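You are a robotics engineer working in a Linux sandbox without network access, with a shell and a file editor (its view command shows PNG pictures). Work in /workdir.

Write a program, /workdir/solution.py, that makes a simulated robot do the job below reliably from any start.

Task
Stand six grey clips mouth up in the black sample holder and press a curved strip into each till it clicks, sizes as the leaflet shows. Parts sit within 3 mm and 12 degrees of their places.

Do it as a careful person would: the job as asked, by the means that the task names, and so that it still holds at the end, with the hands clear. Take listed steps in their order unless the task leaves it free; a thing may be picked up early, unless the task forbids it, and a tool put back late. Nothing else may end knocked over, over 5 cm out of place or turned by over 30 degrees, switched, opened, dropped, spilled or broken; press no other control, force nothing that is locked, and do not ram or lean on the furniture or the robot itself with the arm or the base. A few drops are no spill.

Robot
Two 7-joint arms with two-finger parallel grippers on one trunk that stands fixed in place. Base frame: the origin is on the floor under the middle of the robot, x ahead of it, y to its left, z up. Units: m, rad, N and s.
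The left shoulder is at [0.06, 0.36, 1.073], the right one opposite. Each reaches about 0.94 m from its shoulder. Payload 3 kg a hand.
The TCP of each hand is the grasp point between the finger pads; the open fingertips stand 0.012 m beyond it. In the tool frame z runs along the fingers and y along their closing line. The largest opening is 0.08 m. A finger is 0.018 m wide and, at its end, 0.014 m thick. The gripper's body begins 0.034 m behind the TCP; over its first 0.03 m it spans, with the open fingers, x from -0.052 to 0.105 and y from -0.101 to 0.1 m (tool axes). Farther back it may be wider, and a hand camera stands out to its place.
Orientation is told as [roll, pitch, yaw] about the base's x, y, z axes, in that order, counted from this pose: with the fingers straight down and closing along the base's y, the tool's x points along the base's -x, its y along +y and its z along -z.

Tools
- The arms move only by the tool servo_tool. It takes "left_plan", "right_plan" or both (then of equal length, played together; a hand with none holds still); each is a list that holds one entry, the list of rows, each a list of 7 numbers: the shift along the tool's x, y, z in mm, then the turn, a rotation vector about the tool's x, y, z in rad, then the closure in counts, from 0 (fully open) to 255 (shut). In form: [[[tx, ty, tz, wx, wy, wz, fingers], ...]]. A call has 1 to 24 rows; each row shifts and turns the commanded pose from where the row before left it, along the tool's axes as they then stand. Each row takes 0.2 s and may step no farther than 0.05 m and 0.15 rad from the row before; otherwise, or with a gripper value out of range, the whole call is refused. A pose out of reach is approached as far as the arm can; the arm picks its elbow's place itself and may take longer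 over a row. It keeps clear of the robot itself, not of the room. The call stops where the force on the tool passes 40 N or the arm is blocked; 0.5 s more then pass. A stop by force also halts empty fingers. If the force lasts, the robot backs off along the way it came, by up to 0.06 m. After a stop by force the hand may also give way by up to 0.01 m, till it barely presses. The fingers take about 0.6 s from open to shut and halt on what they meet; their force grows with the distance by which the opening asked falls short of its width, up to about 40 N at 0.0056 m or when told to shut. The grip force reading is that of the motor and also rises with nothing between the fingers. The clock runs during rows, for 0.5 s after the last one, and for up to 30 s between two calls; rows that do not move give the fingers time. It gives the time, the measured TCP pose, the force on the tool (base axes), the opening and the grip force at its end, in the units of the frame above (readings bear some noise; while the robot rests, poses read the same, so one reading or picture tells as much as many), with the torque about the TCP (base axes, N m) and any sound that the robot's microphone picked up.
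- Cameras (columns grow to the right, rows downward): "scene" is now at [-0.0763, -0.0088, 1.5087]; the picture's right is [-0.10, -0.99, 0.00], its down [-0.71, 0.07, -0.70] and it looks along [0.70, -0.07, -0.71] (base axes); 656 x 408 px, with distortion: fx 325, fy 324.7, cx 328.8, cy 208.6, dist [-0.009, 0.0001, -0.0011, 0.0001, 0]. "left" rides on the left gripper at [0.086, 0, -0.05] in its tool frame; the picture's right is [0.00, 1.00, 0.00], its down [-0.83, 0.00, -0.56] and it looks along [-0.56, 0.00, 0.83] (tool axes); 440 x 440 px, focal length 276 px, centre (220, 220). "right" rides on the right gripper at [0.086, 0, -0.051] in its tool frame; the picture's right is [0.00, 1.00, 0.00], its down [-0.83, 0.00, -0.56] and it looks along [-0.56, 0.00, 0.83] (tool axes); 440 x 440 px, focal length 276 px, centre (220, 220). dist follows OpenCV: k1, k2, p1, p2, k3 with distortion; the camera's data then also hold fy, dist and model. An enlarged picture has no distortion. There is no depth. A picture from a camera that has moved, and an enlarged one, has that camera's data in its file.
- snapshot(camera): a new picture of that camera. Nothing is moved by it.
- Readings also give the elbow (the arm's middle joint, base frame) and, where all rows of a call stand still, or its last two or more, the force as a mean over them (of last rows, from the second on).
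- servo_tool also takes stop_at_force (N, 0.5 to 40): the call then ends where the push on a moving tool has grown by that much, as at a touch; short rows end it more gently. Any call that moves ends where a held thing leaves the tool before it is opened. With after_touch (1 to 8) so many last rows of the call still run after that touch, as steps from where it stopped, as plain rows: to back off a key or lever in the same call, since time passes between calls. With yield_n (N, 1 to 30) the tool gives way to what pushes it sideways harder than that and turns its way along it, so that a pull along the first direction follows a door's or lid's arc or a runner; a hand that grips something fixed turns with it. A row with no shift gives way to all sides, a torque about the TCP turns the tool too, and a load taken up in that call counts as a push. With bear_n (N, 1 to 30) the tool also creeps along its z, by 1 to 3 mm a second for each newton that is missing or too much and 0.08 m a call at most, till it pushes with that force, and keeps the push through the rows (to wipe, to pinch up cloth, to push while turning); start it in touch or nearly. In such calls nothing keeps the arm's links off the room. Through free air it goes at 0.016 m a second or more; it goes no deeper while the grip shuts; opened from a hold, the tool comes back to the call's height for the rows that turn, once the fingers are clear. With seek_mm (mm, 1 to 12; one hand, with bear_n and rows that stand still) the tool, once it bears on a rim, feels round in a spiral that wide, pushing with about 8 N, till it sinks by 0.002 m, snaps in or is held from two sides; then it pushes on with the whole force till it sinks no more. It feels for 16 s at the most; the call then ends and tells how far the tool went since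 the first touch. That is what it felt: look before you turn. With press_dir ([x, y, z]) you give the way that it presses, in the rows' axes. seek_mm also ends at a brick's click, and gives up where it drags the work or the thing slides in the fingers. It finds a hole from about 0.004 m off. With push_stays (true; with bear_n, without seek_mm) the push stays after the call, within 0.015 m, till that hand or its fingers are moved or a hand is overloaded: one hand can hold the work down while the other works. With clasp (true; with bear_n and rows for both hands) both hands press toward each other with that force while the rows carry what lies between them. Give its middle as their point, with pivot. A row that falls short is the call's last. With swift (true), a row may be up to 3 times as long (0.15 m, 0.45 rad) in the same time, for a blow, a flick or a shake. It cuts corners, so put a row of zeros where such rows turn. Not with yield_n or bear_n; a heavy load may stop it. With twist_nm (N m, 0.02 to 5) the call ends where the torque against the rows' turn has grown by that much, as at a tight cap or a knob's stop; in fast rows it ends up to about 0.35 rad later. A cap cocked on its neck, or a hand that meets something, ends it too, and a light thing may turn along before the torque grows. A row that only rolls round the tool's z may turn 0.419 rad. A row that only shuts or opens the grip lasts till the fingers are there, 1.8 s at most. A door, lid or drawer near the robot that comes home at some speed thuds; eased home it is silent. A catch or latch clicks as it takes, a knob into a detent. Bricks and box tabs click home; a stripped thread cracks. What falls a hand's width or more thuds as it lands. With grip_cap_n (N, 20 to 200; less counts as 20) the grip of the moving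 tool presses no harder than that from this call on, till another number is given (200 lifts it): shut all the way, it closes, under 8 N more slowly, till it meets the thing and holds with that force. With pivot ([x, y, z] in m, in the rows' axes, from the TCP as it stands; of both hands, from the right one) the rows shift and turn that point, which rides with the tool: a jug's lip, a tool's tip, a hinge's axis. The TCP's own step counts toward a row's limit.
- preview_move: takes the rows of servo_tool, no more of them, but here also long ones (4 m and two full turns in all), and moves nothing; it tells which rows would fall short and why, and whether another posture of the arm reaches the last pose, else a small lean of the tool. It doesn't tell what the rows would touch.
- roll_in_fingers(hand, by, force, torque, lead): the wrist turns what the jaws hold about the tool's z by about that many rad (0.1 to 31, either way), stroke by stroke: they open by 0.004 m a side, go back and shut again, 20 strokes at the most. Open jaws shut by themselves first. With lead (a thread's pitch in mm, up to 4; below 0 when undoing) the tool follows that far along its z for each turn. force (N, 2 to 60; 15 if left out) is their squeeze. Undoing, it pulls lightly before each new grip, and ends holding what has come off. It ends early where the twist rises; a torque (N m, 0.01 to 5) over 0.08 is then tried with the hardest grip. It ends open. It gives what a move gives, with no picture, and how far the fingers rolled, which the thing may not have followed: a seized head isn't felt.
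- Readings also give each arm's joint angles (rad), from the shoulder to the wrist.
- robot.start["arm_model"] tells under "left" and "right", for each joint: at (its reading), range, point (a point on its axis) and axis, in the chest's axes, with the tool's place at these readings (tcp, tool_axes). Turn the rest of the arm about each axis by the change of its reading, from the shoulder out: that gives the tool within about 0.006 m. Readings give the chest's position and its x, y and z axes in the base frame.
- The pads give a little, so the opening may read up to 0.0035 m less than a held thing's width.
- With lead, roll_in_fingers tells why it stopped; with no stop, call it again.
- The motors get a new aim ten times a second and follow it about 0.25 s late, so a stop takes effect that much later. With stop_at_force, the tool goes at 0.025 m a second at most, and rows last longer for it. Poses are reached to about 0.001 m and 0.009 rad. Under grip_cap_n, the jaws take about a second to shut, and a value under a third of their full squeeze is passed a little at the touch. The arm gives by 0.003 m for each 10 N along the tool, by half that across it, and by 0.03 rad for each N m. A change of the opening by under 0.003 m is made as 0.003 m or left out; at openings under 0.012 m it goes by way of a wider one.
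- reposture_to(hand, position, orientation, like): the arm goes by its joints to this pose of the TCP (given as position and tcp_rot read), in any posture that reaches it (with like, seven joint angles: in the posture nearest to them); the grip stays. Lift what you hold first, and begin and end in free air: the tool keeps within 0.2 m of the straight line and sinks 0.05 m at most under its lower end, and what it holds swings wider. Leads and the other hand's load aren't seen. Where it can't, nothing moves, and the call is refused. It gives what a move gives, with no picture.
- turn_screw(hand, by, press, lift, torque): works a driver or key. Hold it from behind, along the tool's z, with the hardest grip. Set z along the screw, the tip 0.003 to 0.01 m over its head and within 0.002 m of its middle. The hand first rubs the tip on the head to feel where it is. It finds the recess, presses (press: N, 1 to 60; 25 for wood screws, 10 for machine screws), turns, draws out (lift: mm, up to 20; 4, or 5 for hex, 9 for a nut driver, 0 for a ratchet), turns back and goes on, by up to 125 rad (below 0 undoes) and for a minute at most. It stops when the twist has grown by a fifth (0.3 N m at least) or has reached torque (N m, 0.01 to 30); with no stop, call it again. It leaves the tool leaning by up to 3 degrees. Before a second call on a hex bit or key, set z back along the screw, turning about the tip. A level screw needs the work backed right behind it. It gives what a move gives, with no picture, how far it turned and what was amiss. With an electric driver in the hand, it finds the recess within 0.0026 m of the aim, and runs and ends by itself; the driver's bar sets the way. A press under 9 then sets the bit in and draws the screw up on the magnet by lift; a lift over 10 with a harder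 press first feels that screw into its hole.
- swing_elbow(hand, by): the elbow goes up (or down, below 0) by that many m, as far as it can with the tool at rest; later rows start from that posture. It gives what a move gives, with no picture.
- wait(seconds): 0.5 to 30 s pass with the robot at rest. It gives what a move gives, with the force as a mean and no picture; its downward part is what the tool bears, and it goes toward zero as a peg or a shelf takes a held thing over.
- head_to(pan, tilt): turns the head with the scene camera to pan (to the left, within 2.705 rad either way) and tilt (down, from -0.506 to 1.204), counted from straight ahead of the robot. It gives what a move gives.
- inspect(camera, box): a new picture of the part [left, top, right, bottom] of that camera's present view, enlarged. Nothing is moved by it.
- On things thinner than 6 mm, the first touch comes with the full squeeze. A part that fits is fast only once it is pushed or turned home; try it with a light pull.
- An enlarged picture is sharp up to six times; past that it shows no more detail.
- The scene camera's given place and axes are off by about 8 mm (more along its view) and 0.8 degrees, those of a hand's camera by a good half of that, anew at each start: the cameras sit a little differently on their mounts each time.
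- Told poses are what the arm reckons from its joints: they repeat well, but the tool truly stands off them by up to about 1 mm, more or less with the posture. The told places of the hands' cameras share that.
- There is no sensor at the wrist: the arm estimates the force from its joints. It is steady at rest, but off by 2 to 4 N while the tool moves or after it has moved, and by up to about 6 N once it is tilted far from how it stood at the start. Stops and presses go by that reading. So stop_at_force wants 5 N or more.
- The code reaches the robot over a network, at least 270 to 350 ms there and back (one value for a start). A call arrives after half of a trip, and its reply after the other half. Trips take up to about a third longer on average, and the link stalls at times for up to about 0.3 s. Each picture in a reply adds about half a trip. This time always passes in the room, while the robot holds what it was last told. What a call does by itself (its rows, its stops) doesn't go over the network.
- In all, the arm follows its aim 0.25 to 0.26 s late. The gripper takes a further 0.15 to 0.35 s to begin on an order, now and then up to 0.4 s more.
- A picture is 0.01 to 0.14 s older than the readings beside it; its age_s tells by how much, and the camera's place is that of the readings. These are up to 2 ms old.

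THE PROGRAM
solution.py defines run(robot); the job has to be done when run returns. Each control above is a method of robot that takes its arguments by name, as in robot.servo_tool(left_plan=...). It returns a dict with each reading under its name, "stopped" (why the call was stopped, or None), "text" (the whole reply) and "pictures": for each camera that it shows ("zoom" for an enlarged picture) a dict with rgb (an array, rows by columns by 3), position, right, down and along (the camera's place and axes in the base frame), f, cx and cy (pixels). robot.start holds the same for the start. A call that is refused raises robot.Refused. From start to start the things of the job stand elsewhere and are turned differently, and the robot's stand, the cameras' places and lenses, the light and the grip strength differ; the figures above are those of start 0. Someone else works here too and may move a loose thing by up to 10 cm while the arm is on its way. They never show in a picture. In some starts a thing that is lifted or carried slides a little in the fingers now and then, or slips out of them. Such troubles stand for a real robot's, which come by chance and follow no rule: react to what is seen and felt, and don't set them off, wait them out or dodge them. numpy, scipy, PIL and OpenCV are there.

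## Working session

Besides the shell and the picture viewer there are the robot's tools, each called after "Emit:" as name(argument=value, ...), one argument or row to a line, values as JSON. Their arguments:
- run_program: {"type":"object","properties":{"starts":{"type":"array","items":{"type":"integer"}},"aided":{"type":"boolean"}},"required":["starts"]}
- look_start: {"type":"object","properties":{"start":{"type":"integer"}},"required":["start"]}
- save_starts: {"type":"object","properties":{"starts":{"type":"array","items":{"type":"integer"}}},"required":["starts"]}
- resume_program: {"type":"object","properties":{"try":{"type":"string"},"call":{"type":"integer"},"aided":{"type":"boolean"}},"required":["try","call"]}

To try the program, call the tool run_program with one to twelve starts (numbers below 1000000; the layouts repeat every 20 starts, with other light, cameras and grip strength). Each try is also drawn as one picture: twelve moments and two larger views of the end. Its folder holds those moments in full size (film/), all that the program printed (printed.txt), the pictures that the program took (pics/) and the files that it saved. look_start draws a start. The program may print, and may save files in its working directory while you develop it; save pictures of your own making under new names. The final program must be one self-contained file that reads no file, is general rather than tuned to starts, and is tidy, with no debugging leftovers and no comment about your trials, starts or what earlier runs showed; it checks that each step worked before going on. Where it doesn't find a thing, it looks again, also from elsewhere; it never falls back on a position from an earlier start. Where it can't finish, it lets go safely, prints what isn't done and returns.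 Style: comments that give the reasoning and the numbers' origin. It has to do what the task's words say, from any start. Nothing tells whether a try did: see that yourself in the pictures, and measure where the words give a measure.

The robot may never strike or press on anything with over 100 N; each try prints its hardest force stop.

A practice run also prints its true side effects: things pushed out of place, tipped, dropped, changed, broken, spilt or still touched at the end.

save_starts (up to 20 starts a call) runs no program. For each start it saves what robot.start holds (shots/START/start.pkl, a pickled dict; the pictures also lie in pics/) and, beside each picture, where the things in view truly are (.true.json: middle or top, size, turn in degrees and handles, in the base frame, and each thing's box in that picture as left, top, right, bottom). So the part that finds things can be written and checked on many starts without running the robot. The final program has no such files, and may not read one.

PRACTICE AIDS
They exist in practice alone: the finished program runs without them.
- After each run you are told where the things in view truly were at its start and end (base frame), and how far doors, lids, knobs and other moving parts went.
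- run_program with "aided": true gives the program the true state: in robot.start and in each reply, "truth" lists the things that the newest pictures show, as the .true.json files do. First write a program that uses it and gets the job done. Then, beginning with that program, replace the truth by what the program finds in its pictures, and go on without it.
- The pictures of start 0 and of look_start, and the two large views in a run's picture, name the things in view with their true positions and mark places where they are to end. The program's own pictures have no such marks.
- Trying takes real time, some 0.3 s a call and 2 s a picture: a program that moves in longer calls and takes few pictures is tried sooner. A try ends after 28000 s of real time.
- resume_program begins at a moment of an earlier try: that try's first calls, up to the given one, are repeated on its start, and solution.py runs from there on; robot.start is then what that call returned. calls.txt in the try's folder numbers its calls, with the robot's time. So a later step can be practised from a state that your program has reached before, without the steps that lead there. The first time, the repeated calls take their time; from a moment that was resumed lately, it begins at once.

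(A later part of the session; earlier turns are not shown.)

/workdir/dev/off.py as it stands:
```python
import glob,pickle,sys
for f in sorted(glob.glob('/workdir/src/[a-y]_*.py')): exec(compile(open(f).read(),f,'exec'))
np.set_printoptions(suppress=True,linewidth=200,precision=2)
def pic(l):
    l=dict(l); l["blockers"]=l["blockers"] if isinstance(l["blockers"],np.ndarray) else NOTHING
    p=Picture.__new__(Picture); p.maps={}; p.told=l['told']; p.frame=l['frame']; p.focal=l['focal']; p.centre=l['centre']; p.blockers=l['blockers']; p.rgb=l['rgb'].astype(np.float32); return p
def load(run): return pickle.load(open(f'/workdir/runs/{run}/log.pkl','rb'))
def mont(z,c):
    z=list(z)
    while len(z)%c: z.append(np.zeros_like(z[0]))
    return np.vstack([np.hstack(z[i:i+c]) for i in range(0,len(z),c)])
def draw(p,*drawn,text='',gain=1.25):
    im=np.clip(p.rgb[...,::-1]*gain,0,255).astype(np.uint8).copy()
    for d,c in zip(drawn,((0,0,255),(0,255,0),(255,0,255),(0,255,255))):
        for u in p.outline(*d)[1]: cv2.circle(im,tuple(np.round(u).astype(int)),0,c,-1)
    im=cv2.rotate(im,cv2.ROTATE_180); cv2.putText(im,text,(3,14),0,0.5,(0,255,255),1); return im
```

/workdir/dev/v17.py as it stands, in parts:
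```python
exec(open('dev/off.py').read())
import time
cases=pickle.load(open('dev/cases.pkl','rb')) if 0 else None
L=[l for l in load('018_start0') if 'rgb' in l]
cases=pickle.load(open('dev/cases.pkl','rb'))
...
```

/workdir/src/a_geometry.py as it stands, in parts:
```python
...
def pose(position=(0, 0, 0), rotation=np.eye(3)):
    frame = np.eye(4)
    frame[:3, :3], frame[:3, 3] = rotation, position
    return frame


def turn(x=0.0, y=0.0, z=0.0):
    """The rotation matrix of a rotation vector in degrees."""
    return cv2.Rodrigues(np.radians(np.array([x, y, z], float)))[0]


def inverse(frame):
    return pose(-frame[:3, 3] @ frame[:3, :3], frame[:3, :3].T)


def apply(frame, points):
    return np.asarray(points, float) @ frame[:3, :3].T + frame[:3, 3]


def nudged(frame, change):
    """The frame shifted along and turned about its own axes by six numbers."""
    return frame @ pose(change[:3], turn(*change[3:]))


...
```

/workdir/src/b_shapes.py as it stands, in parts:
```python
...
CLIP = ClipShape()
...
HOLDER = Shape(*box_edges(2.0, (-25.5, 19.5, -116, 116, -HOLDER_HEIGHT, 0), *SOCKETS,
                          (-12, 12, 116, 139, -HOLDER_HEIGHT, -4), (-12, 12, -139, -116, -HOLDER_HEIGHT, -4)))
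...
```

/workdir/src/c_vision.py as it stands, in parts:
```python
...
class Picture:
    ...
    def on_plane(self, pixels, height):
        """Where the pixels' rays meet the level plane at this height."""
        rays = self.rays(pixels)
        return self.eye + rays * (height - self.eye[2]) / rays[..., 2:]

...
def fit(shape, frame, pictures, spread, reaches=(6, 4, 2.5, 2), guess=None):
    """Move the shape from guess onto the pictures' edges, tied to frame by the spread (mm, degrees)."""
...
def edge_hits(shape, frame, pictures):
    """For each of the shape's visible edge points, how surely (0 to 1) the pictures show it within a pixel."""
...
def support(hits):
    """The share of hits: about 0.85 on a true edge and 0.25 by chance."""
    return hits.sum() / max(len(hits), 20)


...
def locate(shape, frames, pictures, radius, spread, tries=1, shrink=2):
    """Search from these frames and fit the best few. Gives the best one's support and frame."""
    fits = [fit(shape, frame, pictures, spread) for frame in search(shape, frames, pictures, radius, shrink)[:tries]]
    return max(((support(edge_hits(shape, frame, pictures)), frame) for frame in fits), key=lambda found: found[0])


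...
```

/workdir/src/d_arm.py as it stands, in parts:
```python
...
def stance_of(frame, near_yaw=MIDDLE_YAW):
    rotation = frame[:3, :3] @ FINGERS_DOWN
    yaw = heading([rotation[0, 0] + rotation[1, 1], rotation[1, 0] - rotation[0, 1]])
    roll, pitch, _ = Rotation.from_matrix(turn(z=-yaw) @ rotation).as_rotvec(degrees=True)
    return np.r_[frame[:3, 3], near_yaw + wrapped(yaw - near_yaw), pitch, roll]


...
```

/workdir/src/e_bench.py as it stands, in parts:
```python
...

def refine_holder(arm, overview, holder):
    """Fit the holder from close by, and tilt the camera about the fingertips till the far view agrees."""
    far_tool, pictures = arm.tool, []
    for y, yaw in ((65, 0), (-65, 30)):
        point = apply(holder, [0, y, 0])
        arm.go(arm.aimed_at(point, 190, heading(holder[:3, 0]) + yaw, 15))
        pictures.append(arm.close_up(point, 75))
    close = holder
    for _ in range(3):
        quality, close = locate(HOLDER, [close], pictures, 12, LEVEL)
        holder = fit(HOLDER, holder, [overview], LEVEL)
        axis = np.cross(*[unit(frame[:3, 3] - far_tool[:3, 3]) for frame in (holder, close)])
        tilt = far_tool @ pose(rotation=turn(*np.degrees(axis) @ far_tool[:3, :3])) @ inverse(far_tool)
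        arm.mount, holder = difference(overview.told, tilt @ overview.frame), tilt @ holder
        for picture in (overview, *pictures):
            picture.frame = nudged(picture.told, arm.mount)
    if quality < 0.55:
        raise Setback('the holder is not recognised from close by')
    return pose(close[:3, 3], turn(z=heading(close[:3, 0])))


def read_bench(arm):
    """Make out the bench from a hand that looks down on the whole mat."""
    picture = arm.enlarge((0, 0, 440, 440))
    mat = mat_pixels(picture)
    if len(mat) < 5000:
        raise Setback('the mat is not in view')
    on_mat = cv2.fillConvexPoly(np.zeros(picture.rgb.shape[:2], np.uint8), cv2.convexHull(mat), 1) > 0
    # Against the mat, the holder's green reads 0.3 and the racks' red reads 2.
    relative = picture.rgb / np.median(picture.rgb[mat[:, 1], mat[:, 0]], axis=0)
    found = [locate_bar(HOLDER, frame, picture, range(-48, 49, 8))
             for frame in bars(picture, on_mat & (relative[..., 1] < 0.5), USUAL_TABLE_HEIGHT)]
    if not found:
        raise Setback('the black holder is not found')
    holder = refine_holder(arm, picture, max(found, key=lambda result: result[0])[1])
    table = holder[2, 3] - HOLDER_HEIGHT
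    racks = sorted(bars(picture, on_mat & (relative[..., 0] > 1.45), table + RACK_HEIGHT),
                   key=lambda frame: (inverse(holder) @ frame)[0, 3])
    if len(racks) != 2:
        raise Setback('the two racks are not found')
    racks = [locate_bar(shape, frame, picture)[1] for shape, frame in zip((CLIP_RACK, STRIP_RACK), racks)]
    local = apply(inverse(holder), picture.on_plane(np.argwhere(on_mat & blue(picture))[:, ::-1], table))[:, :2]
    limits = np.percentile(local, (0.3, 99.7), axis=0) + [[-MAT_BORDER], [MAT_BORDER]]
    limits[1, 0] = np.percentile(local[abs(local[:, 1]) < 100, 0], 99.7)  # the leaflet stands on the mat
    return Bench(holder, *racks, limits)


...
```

View /workdir/pics/m.png

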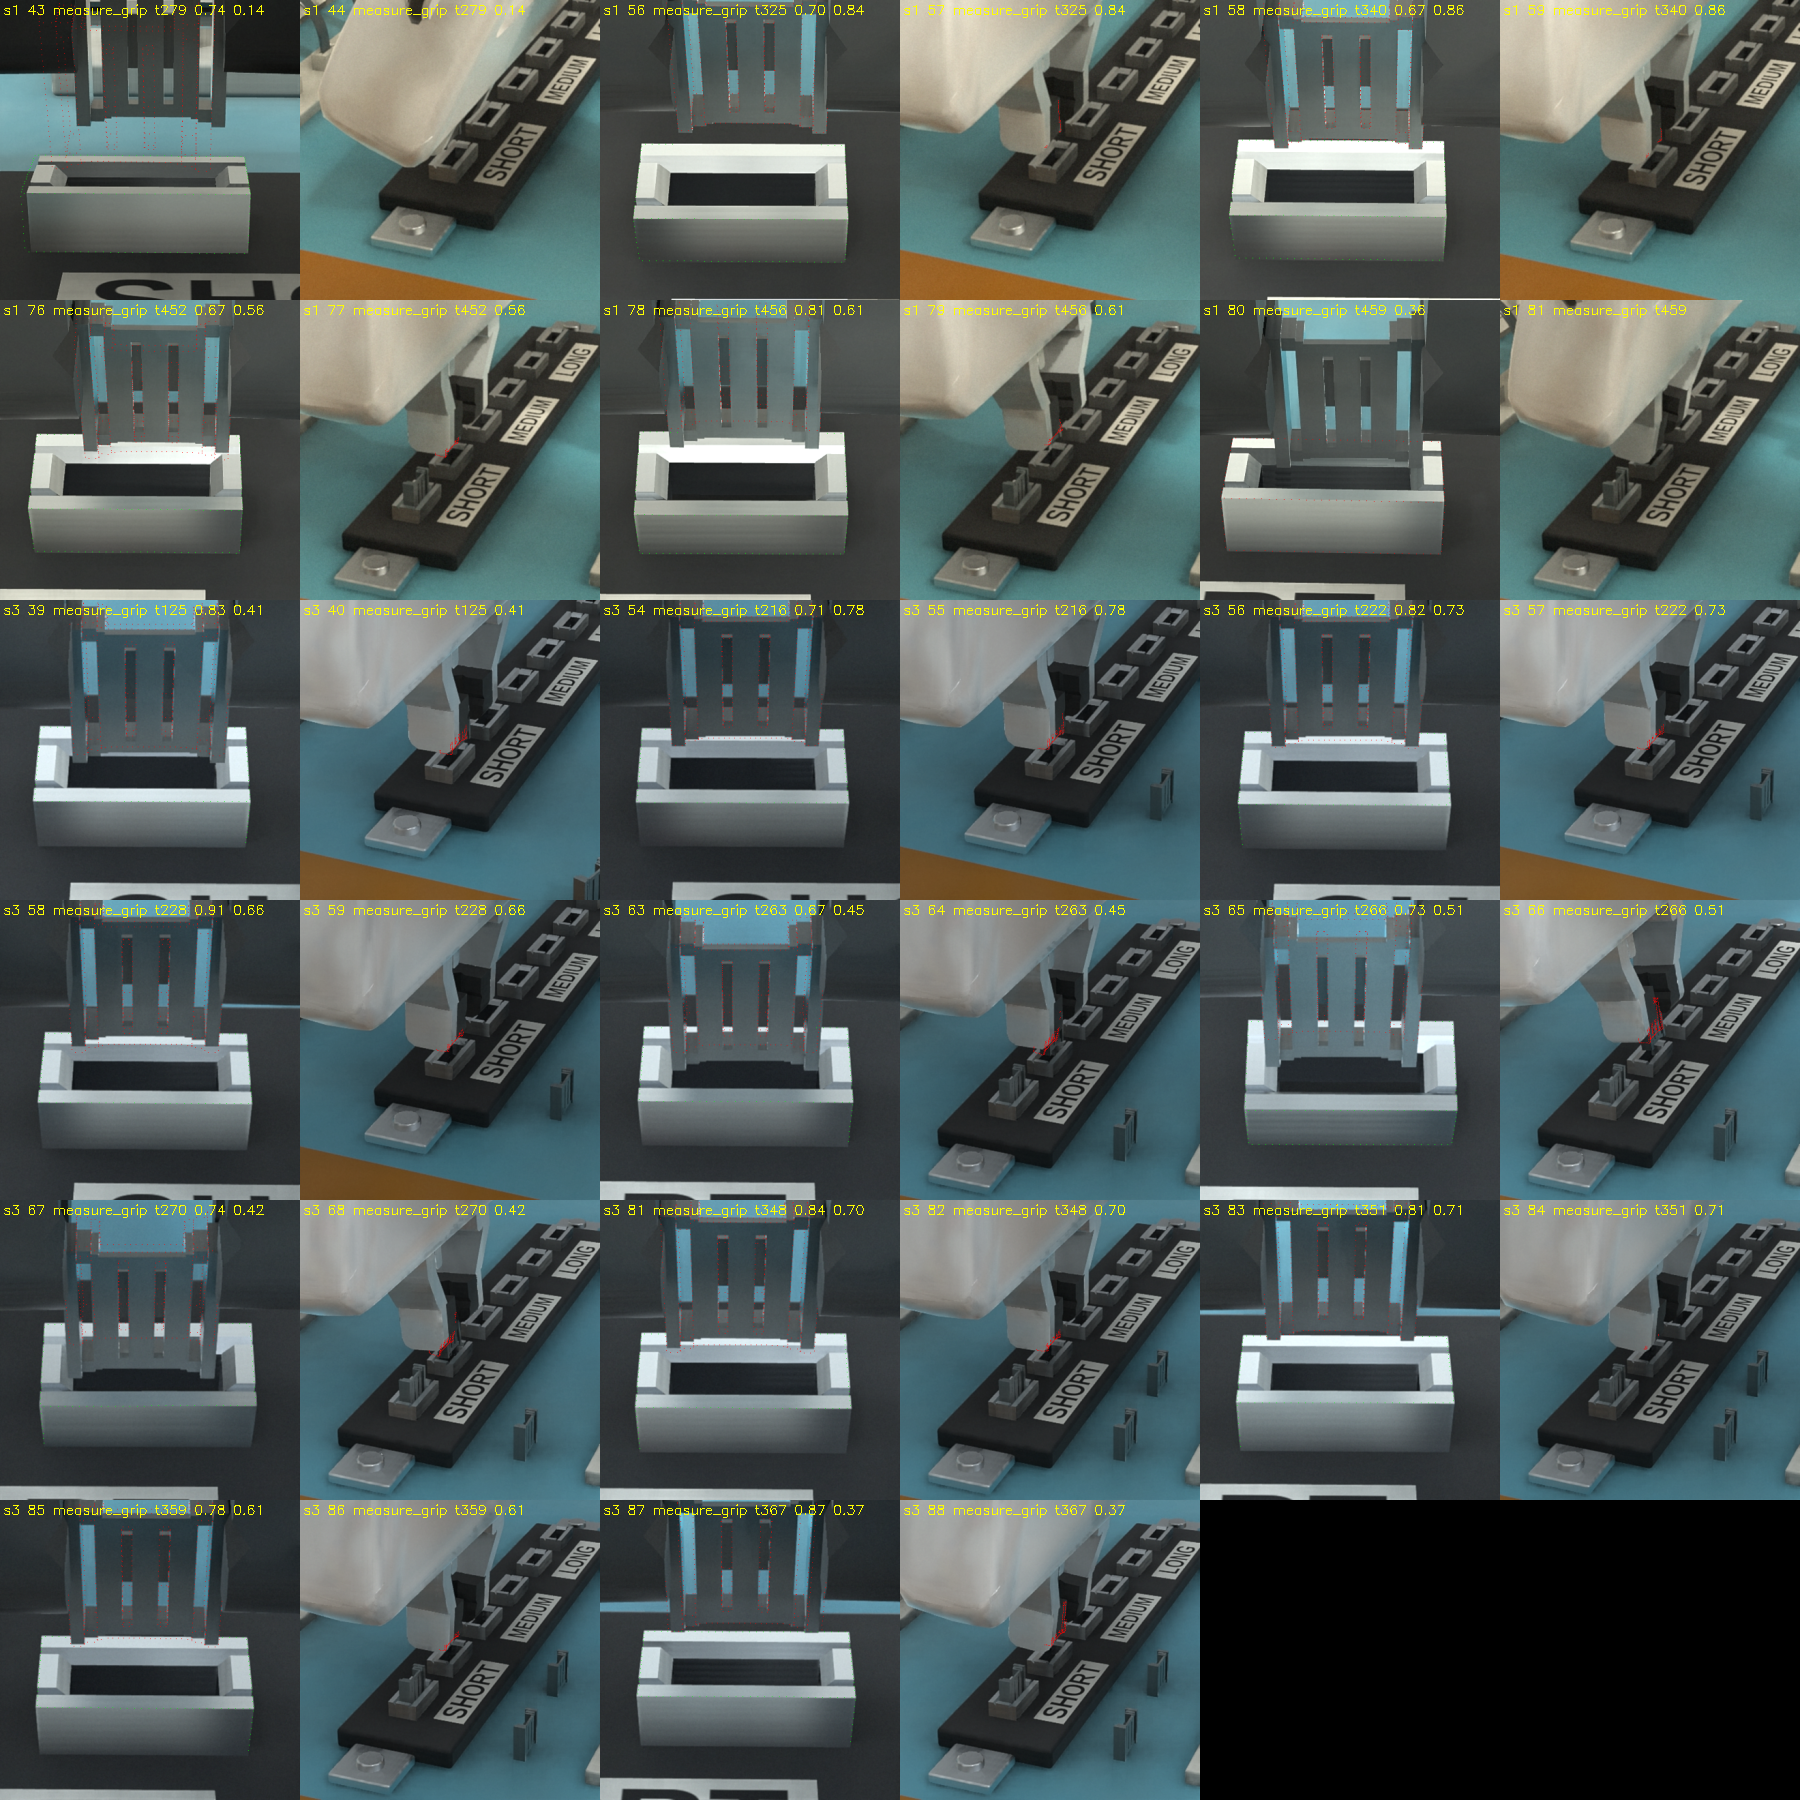

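```bash
cd /workdir && cat > dev/v19.py <<'E'
exec(open('dev/off.py').read())
T={'018_start0':([-1.61,-4.14,4.3,-0.2,-0.06,-0.06],[(615,-61,740,-35),(778,-183,740,175),(770,-330,740,154),(723,-235,748,146),(599,-30,740,-23),(577,-65,740,138)],[710,-200,748]),
'019_start1':([-3.44,-2.98,-4.36,0.09,-0.08,-0.4],[(608,-306,740,47),(682,-133,740,25),(481,-199,740,143),(667,-252,740,-56),(680,46,740,-153),(548,-111,740,-151)],[610,-100,748]),
'019_start3':([-0.11,-0.81,-0.92,0.23,0.18,-0.14],[(760,-111,740,128),(742,30,740,104),(588,-142,740,-149),(637,43,740,-107),(664,-252,740,-57),(800,-240,740,100)],[710,-100,748])}
for run,(mount,clips,H) in T.items():
    print(run); L=[l for l in load(run) if 'rgb' in l]
    for i,l in enumerate(L[:54]):
        p=pic(l); p.frame=nudged(p.told,np.array(mount)); st=stance_of(l['tool'])
        if l['name'] in('examine','pick'):
            c=p.on_plane([220,220],746); x,y,z,yaw=min(clips,key=lambda k:np.hypot(k[0]-c[0],k[1]-c[1]))
            if np.hypot(x-c[0],y-c[1])>12: continue
            f0=pose([x,y,z],turn(z=yaw)); shape=CLIP
        elif l['name'] in('refine_holder','read_bench'): f0=pose(H); shape=HOLDER
        else: continue
        q,f=locate(shape,[f0],[p],6,[9,9,9,.5,.5,1]); f=fit(shape,f,[p],[9,9,9,.5,.5,1],(3,2,2)); q=support(edge_hits(shape,f,[p]))
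        pt=shape.middle if shape is CLIP else apply(inverse(f0),p.on_plane([220,220],748))
        e=apply(f,pt)-apply(f0,pt)
        print(i,l['name'][:6],'yaw %4d pitch %3d d %3d q %.2f'%(st[3],st[4],np.linalg.norm(p.eye-apply(f0,pt)),q),'cam',e@p.frame[:3,:3],'base',e)
E
python3 dev/v19.py
```

```text
018_start0
1 read_b yaw    0 pitch   9 d 426 q 0.72 cam [-0.49 -0.19 -0.86] base [-0.53 -0.49  0.7 ]
2 refine yaw    0 pitch  15 d 183 q 0.87 cam [-0.47 -0.65 -0.08] base [-0.64 -0.47 -0.15]
3 refine yaw   30 pitch  15 d 183 q 0.90 cam [-0.7  -0.32  0.23] base [ 0.15 -0.72 -0.32]
26 examin yaw    0 pitch  -8 d 152 q 0.81 cam [-0.19 -0.58  0.1 ] base [-0.36 -0.19 -0.47]
27 examin yaw   70 pitch  -7 d 151 q 0.83 cam [-1.17  0.02  0.45] base [ 1.21 -0.09 -0.31]
28 examin yaw    0 pitch  -8 d 154 q 0.87 cam [ 0.19 -0.79  0.01] base [-0.57  0.19 -0.54]
29 examin yaw   70 pitch  -7 d 151 q 0.72 cam [-1.18  0.51  0.63] base [ 1.38  0.36 -0.12]
30 examin yaw    0 pitch  -8 d 154 q 0.86 cam [ 0.18 -0.36  0.36] base [-0.02  0.18 -0.51]
31 examin yaw   70 pitch  -8 d 151 q 0.92 cam [-1.27  0.42  0.75] base [ 1.47  0.34 -0.27]
32 examin yaw    0 pitch  -8 d 155 q 0.82 cam [ 0.29 -1.1   0.15] base [-0.71  0.29 -0.86]
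33 examin yaw   70 pitch  -7 d 152 q 0.87 cam [-0.53  0.6   0.41] base [0.74 0.49 0.11]
34 examin yaw    0 pitch  -8 d 152 q 0.88 cam [-0.16 -0.57  0.23] base [-0.26 -0.16 -0.55]
35 examin yaw   70 pitch  -8 d 151 q 0.84 cam [-1.47  0.31  0.49] base [ 1.57  0.03 -0.14]
36 examin yaw    0 pitch  -8 d 153 q 0.83 cam [ 0.02 -0.91 -0.21] base [-0.81  0.02 -0.47]
37 examin yaw   70 pitch  -8 d 152 q 0.86 cam [-0.68  0.35  0.34] base [ 0.81  0.23 -0.01]
38 pick yaw  236 pitch   0 d 127 q 0.87 cam [-1.06 -1.21 -0.34] base [-0.21  1.57 -0.4 ]
019_start1
1 read_b yaw    0 pitch  10 d 435 q 0.74 cam [-0.31  0.13 -1.35] base [-0.43 -0.3   1.29]
2 refine yaw    0 pitch  15 d 193 q 0.88 cam [ 0.3   0.04 -0.11] base [-0.    0.3   0.11]
3 refine yaw   29 pitch  14 d 192 q 0.92 cam [-0.52 -0.46 -0.32] base [-0.2  -0.72  0.16]
26 examin yaw    0 pitch  -8 d 162 q 0.93 cam [-0.49 -1.45 -0.35] base [-1.31 -0.5  -0.71]
27 examin yaw   69 pitch  -7 d 164 q 0.85 cam [-1.11 -1.66 -0.97] base [ 0.4  -2.15 -0.38]
28 examin yaw    0 pitch  -8 d 161 q 0.92 cam [ 0.17 -0.76  0.31] base [-0.36  0.17 -0.74]
29 examin yaw   70 pitch  -7 d 160 q 0.92 cam [-1.71 -1.14 -0.01] base [ 1.32 -1.39 -0.73]
30 examin yaw    0 pitch  -8 d 161 q 0.84 cam [ 0.51 -1.56 -0.29] base [-1.35  0.5  -0.84]
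31 examin yaw   69 pitch  -7 d 162 q 0.90 cam [-0.82 -1.34 -0.37] base [ 0.35 -1.45 -0.61]
32 examin yaw  -50 pitch  -8 d 162 q 0.87 cam [ 0.69 -2.27 -0.7 ] base [-0.86  2.08 -1.01]
33 examin yaw  130 pitch  -7 d 164 q 0.87 cam [-1.35 -2.26 -1.16] base [ 2.62 -1.01 -0.64]
34 examin yaw   34 pitch  -8 d 161 q 0.90 cam [-0.09 -1.39 -0.52] base [-1.08 -0.87 -0.54]
35 examin yaw    0 pitch  -8 d 161 q 0.92 cam [ 0.03 -1.03  0.26] base [-0.59  0.02 -0.88]
36 examin yaw   70 pitch  -7 d 164 q 0.94 cam [-1.6  -1.47 -0.34] base [ 1.06 -1.79 -0.72]
37 examin yaw  -50 pitch  -7 d 161 q 0.87 cam [ 1.07 -1.37 -0.31] base [ 0.03  1.62 -0.69]
38 examin yaw    0 pitch  -8 d 161 q 0.92 cam [-0.38 -0.86  0.37] base [-0.39 -0.38 -0.85]
39 examin yaw   69 pitch  -8 d 162 q 0.91 cam [-1.78 -1.75 -0.89] base [ 1.03 -2.39 -0.49]
40 examin yaw    0 pitch  -8 d 162 q 0.91 cam [ 0.14 -1.09  0.15] base [-0.7   0.14 -0.85]
41 examin yaw   69 pitch  -8 d 163 q 0.91 cam [-1.31 -1.48 -0.46] base [ 0.76 -1.77 -0.64]
42 pick yaw  -62 pitch -24 d 117 q 0.91 cam [ 1.63 -1.74 -0.12] base [ 0.98  1.64 -1.43]
019_start3
1 read_b yaw    0 pitch   9 d 431 q 0.78 cam [-0.25  0.35 -2.58] base [-0.73 -0.25  2.5 ]
2 refine yaw    0 pitch  15 d 189 q 0.79 cam [-0.22 -0.13 -1.03] base [-0.46 -0.23  0.93]
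3 refine yaw   30 pitch  15 d 190 q 0.86 cam [-0.51  0.6  -0.79] base [ 0.53 -0.29  0.93]
26 examin yaw    0 pitch  -7 d 159 q 0.74 cam [-0.25  0.26 -1.57] base [-0.85 -0.25  1.35]
27 examin yaw   70 pitch  -8 d 157 q 0.88 cam [ 0.01  0.66 -0.55] base [0.04 0.12 0.85]
28 examin yaw    0 pitch  -8 d 159 q 0.84 cam [-0.18  0.54 -0.81] base [-0.14 -0.18  0.96]
29 examin yaw   70 pitch  -7 d 158 q 0.82 cam [-0.48  0.69 -0.35] base [0.54 0.1  0.72]
30 examin yaw    0 pitch  -8 d 159 q 0.81 cam [-0.15  0.63 -0.63] base [ 0.05 -0.15  0.89]
31 examin yaw   70 pitch  -8 d 159 q 0.88 cam [-0.23  1.06 -0.37] base [0.4  0.43 0.98]
32 examin yaw    0 pitch  -7 d 160 q 0.78 cam [-0.06  0.09 -0.93] base [-0.55 -0.06  0.75]
33 examin yaw   70 pitch  -7 d 156 q 0.91 cam [-0.    0.93 -0.4 ] base [0.15 0.4  0.92]
34 examin yaw    0 pitch  -7 d 160 q 0.91 cam [-0.34  0.15 -0.42] base [-0.17 -0.34  0.41]
35 examin yaw   70 pitch  -7 d 159 q 0.84 cam [-0.06  0.47 -0.42] base [0.08 0.04 0.62]
36 examin yaw    0 pitch  -8 d 161 q 0.91 cam [-0.51  0.07 -0.94] base [-0.57 -0.51  0.74]
37 examin yaw   70 pitch  -7 d 160 q 0.88 cam [ 0.08  0.42 -0.44] base [-0.07  0.04  0.61]
38 pick yaw  194 pitch   0 d 131 q 0.84 cam [-1.24  1.19 -0.06] base [-1.23  0.97  0.71]
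53 pick yaw  -17 pitch   0 d 133 q 0.79 cam [-0.21 -0.13 -0.99] base [-0.7  -0.01  0.74]
```

```bash
cd /workdir && wc -l src/* dev/dbg.py dev/wrap.py && cat mk.sh && cat src/a_geometry.py src/b_shapes.py
```

```text
  147 src/a_geometry.py
  147 src/b_shapes.py
  219 src/c_vision.py
  151 src/d_arm.py
  183 src/e_bench.py
  143 src/f_worker.py
  132 src/g_survey.py
  118 src/h_plan.py
  221 src/i_job.py
   61 dev/dbg.py
   34 dev/wrap.py
 1556 total
#!/bin/sh
cd /workdir; cat src/[a-z]_*.py dev/dbg.py dev/wrap.py $@ > solution.py; python3 -c "import ast;ast.parse(open('solution.py').read())"; python3 -m pyflakes solution.py 2>/dev/null | head
import collections
import copy
import heapq
import itertools

import cv2
import numpy as np
from scipy.spatial.transform import Rotation

UP = np.array([0.0, 0.0, 1.0])


class Setback(Exception):
    """A step has not worked. It may work after a fresh look."""


# ---------------------------------------------------------------------------
# Poses: 4 x 4 matrices
# ---------------------------------------------------------------------------

def pose(position=(0, 0, 0), rotation=np.eye(3)):
    frame = np.eye(4)
    frame[:3, :3], frame[:3, 3] = rotation, position
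    return frame


def turn(x=0.0, y=0.0, z=0.0):
    """The rotation matrix of a rotation vector in degrees."""
    return cv2.Rodrigues(np.radians(np.array([x, y, z], float)))[0]


def inverse(frame):
    return pose(-frame[:3, 3] @ frame[:3, :3], frame[:3, :3].T)


def apply(frame, points):
    return np.asarray(points, float) @ frame[:3, :3].T + frame[:3, 3]


def nudged(frame, change):
    """The frame shifted along and turned about its own axes by six numbers."""
    return frame @ pose(change[:3], turn(*change[3:]))


def turned(frame, pivot, angles):
    """The frame turned about a point by a rotation vector, both in its own axes."""
    return frame @ pose(pivot, turn(*angles)) @ pose(-pivot)


def raised(frame, height):
    return pose(height * UP) @ frame


def difference(frame, other):
    """The six numbers that nudge frame onto other."""
    change = inverse(frame) @ other
    return np.r_[change[:3, 3], Rotation.from_matrix(change[:3, :3]).as_rotvec(degrees=True)]


def angle_between(frame, other):
    return np.linalg.norm(difference(frame, other)[3:])


def unit(vectors):
    return vectors / np.maximum(np.linalg.norm(vectors, axis=-1, keepdims=True), 1e-9)


def heading(vector):
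    return np.degrees(np.arctan2(vector[1], vector[0]))


def wrapped(angle):
    return (angle + 180) % 360 - 180


def robust_solve(residuals, start, spread, noise, rounds=3):
    """Gauss-Newton with Cauchy weights. The unknowns are tied to zero by their spread."""
    values, spread = np.array(start, float), np.asarray(spread, float)
    steps = np.eye(len(values)) * 0.01
    for _ in range(rounds):
        errors = residuals(values)
        slopes = np.column_stack([(residuals(values + step) - errors) / 0.01 for step in steps])
        scale = max(noise, 1.5 * np.median(abs(errors)))
        weighted = slopes.T / (scale ** 2 + errors ** 2)
        values -= np.linalg.solve(weighted @ slopes + np.diag(spread ** -2),
                                  weighted @ errors + values / spread ** 2)
    return values


# ---------------------------------------------------------------------------
# Solids: arrays of boxes, each box as its middle and three half edges
# ---------------------------------------------------------------------------

def boxes(*spans):
    """The solid of boxes that span (x0, x1, y0, y1, z0, z1)."""
    limits = np.array(spans, float).reshape(-1, 3, 2)
    halves = abs(limits[..., 1] - limits[..., 0]) / 2
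    return np.concatenate([limits.mean(2)[:, None], halves[:, :, None] * np.eye(3)], axis=1)


NOTHING = boxes()


def placed(frame, solid):
    moved = solid @ frame[:3, :3].T
    moved[:, 0] += frame[:3, 3]
    return moved


def grown(solid, margin):
    return np.concatenate([solid[:, :1], solid[:, 1:] + margin * unit(solid[:, 1:])], axis=1)


def corners(solid):
    return solid[:, :1] + np.array(list(itertools.product((-1, 1), repeat=3))) @ solid[:, 1:]


def box_coordinates(points, solid):
    """Each point in each box's own measure, which runs from -1 to 1 inside the box. The axes are [xyz, box, point]."""
    scaled = (solid[:, 1:] / (solid[:, 1:] ** 2).sum(2, keepdims=True)).transpose(1, 0, 2)
    return scaled @ points.T - (scaled * solid[:, 0]).sum(2, keepdims=True)


def inside(points, solid):
    return (abs(box_coordinates(points, solid)) < 1).all(0).any(0)


def in_sight(points, eye, solid):
    """Which points are seen from the eye past the solid (the slab test)."""
    start = box_coordinates(points, solid).astype(np.float32)
    slowness = 1 / (box_coordinates(eye[None], solid).astype(np.float32) - start + np.float32(1e-9))
    centre, half = -start * slowness, abs(slowness)
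    crossed = np.minimum((centre + half).min(0), 1) - np.maximum((centre - half).max(0), 0)
    return crossed.max(0, initial=0) * np.linalg.norm(eye - points, axis=1) < 0.03


def clearance(one, other, enough=12.0):
    """The least gap between two solids, up to enough, by their separating axes; it errs on the low side."""
    apart = abs(one[:, None, 0] - other[:, 0]) - abs(one[:, None, 1:]).sum(2) - abs(other[:, 1:]).sum(1)
    near, close = np.nonzero(apart.max(2) < enough)
    a, b = one[near], other[close]
    crossed = np.cross(a[:, 1:, None], b[:, None, 1:]).reshape(-1, 9, 3)
    axes = unit(np.concatenate([a[:, 1:], b[:, 1:], crossed], axis=1))
    spans = abs(np.concatenate([a[:, :1] - b[:, :1], a[:, 1:], b[:, 1:]], axis=1) @ axes.transpose(0, 2, 1))
    return (spans[:, 0] - spans[:, 1:].sum(1)).max(1).min(initial=enough)


# ---------------------------------------------------------------------------
# The things' shapes, measured in enlarged pictures from several sides
# ---------------------------------------------------------------------------

# A way to grip a part: the closing line, the width, and points (one per square mm) that the pads can press on.
Pinch = collections.namedtuple('Pinch', 'line width touch')


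class Shape:
    """Points and tangents along a thing's edges, and the solid that it fills."""

    def __init__(self, points, tangents, solid=NOTHING):
        self.points, self.tangents, self.solid, self.hull = points, tangents, solid, solid
        self.middle = (points.min(0) + points.max(0)) / 2
        self.radius = np.linalg.norm(points - self.middle, axis=1).max()

    def edges(self, eye):
        seen = in_sight(self.points, eye, self.solid)
        return self.points[seen], self.tangents[seen]


def along_lines(lines, spacing):
    """Points and tangents along the (start, end) lines."""
    points, tangents = [], []
    for start, end in np.array(lines, float):
        count = max(1, int(np.linalg.norm(end - start) / spacing))
        points.append(start + np.outer((np.arange(count) + 0.5) / count, end - start))
        tangents.append(np.tile(unit(end - start), (count, 1)))
    return np.vstack(points), np.vstack(tangents)


def box_edges(spacing, *spans):
    """Points, tangents and solid of boxes put together. An edge has one or three quarters round it filled."""
    solid, signs = boxes(*spans), list(itertools.product((-1, 1), repeat=2))
    lines = []
    for box, axis, (a, b) in itertools.product(solid, range(3), signs):
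        half, second, third = np.roll(box[1:], axis, axis=0)
        lines.append(box[0] + a * second + b * third + [-half, half])
    points, tangents = along_lines(lines, spacing)
    filled = sum(inside(points + 0.07 * (a * np.roll(tangents, 1, 1) + b * np.roll(tangents, 2, 1)), solid)
                 for a, b in signs)
    return points[filled % 2 == 1], tangents[filled % 2 == 1], solid


def mirrored(*spans):
    return [span for x0, x1, *rest in spans for span in ((x0, x1, *rest), (-x1, -x0, *rest))]


class ClipShape(Shape):
    """The origin is under the foot, x runs along the clip, z up to its mouth; the slotted face looks to -y.

    Like a strip it has: pinches, the first being the one to fit it with; the tool's grip_point on it and the
    free_foot that the fingers must leave bare for that; and its rests, as (tips still needed, side up).
    """

    name, size = 'clip', np.array([14.4, 4.4, 13.9])
    grip_point, free_foot = np.array([0, 0, 13.5]), 7.3
    rests = [(0, UP), *[(1, side * axis) for axis in np.eye(3)[:2] for side in (-1, 1)], (2, -UP)]

    def __init__(self):
        super().__init__(*box_edges(
            0.5,
            *mirrored((5.87, 7.2, -2.2, 2.2, 0, 13.9),           # end posts
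                      (3.85, 4.6, -1.72, 1.72, 0.46, 13.26),     # guides of the strip
                      (4.6, 5.87, -1.63, 1.63, 0.09, 1.35),      # bridges between them
                      (4.6, 5.87, -1.63, 1.63, 12.38, 13.64),
                      (2.17, 3.85, -1.72, -0.95, 1.85, 11.87)),  # outer ribs
            (-1.23, 1.23, -1.72, -0.95, 1.85, 11.87),            # middle rib
            (-3.85, 3.85, -1.72, -0.95, 11.87, 13.11),           # bars over and under the slots
            (-3.85, 3.85, -1.72, -0.95, 1.37, 1.85),
            (-3.85, 3.85, -1.72, 1.72, 0.57, 1.37),              # floor
            (-3.85, 3.85, 0.95, 1.72, 4.62, 9.68)))              # band across the back
        self.hull = boxes((-7.2, 7.2, -2.2, 2.2, 0, 13.9))
        cells = np.mgrid[-6.5:7, -1.5:2, 0.45:13.9].reshape(3, -1).T
        self.pinches = [Pinch(-axis, width, np.unique(cells + np.outer((self.middle - cells) @ axis, axis), axis=0))
                        for axis, width in zip(np.eye(3), self.size)]


class StripShape(Shape):
    """A straight foot and an arc. The origin is at the foot's end, z runs up it, the arc bends to +x."""

    WIDTH, THICKNESS, STRAIGHT, BEVEL = 7.4, 1.2, 12.0, 0.3
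    grip_point, free_foot = np.array([2.2, 0, 22.0]), 15.8

    def __init__(self, name, bend_radius, sweep):
        self.name, self.bend_radius = name, bend_radius
        self.length = self.STRAIGHT + bend_radius * np.radians(sweep)
        middle, tangent, normal = self.profile((np.arange(8) + 0.5) / 8 * self.length)
        side = np.array([0.0, 1.0, 0.0])
        across = np.tile(side * self.WIDTH / 2, (8, 1))
        super().__init__(np.vstack([middle + across, middle - across]), np.vstack([tangent, tangent]),
                         np.stack([middle, normal * self.THICKNESS / 2, across, tangent * self.length / 16], 1))
        line = self.profile(np.arange(0, self.length, 0.5))[0]
        bulge = np.cross(unit(line[-1]), side)
        self.pinches = [Pinch(side, self.WIDTH, line)]
        self.rests = [(0, bulge), (1, side), (1, -side), (2, -bulge)]

    def profile(self, lengths):
        """The middle line's points, tangents and outward normals at lengths from the foot."""
        bend = np.maximum(lengths - self.STRAIGHT, 0) / self.bend_radius
        sin, cos, zero = np.sin(bend), np.cos(bend), np.zeros_like(bend)
        rise = np.minimum(lengths, self.STRAIGHT) + self.bend_radius * sin
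        return np.c_[self.bend_radius * (1 - cos), zero, rise], np.c_[sin, zero, cos], np.c_[-cos, zero, sin]

    def edges(self, eye):
        """The outline from the eye: the outermost corners of each cross section and of both ends."""
        half_width, half_thick, across = self.WIDTH / 2, self.THICKNESS / 2, np.array([0.0, 1.0, 0.0])
        middle, tangent, normal = self.profile(np.arange(0.6, self.length - 0.5, 0.5))
        corners = np.array([(a * (half_width - cut), b * (half_thick - self.BEVEL + cut))
                            for a in (-1, 1) for b in (-1, 1) for cut in (0, self.BEVEL)])
        section = corners[None, :, :1] * across + corners[None, :, 1:] * normal[:, None]
        sideways = np.einsum('ijk,ik->ij', section, np.cross(tangent, eye - middle))
        rows = np.arange(len(middle))
        points = [middle + section[rows, pick(sideways, axis=1)] for pick in (np.argmin, np.argmax)]
        tangents = [tangent, tangent]
        for end, way, face, outward in zip(*self.profile(np.array([0, self.length])), (-1, 1)):
            side = -np.sign((eye - end) @ face) * np.sign((eye - end) @ way * outward)
            points.append(end + side * half_thick * face + np.outer(np.linspace(-2.8, 2.8, 16), across))
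            tangents.append(np.tile(across, (16, 1)))
        return np.vstack(points), np.vstack(tangents)


CLIP = ClipShape()
STRIPS = [StripShape('short strip', 22.5, 66), StripShape('medium strip', 27.7, 80),
          StripShape('long strip', 33.8, 98)]
SHAPES = [CLIP, *STRIPS]

# Holder and racks: the origin is on top of the plate amid the row of six, y runs along the row.
ROW = 90.0 - 36.0 * np.arange(6)
HOLDER_HEIGHT, RACK_HEIGHT, SOCKET_HEIGHT = 8.0, 6.0, 5.8
SOCKETS = [(-5.6, 5.6, y - 10.6, y + 10.6, 0, SOCKET_HEIGHT) for y in ROW]
SOCKET = Shape(*box_edges(0.7, (-5.6, 5.6, -10.6, 10.6, 0, SOCKET_HEIGHT)))
HOLDER = Shape(*box_edges(2.0, (-25.5, 19.5, -116, 116, -HOLDER_HEIGHT, 0), *SOCKETS,
                          (-12, 12, 116, 139, -HOLDER_HEIGHT, -4), (-12, 12, -139, -116, -HOLDER_HEIGHT, -4)))
HOLDER.hull = np.vstack([HOLDER.solid, boxes((-4.7, 4.7, 124, 134, -4, 0), (-4.7, 4.7, -134, -124, -4, 0))])
CLIP_RACK = Shape(*box_edges(2.0, (-12, 12, -108, 108, -RACK_HEIGHT, 0), *SOCKETS))
STRIP_RACK = Shape(*box_edges(2.0, (-14, 14, -108.5, 108.5, -RACK_HEIGHT, 0),
                              *[(-4, 4, y - 7.3, y + 7.3, 0, 7) for y in ROW]))


def resting(shape, up, spot):
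    """The frame of a part that rests on the spot with this side up."""
    rotation = Rotation.align_vectors([UP], [up])[0].as_matrix()
    middle = rotation @ shape.middle
    return pose(spot - [middle[0], middle[1], (corners(shape.hull) @ up).min()], rotation)
```

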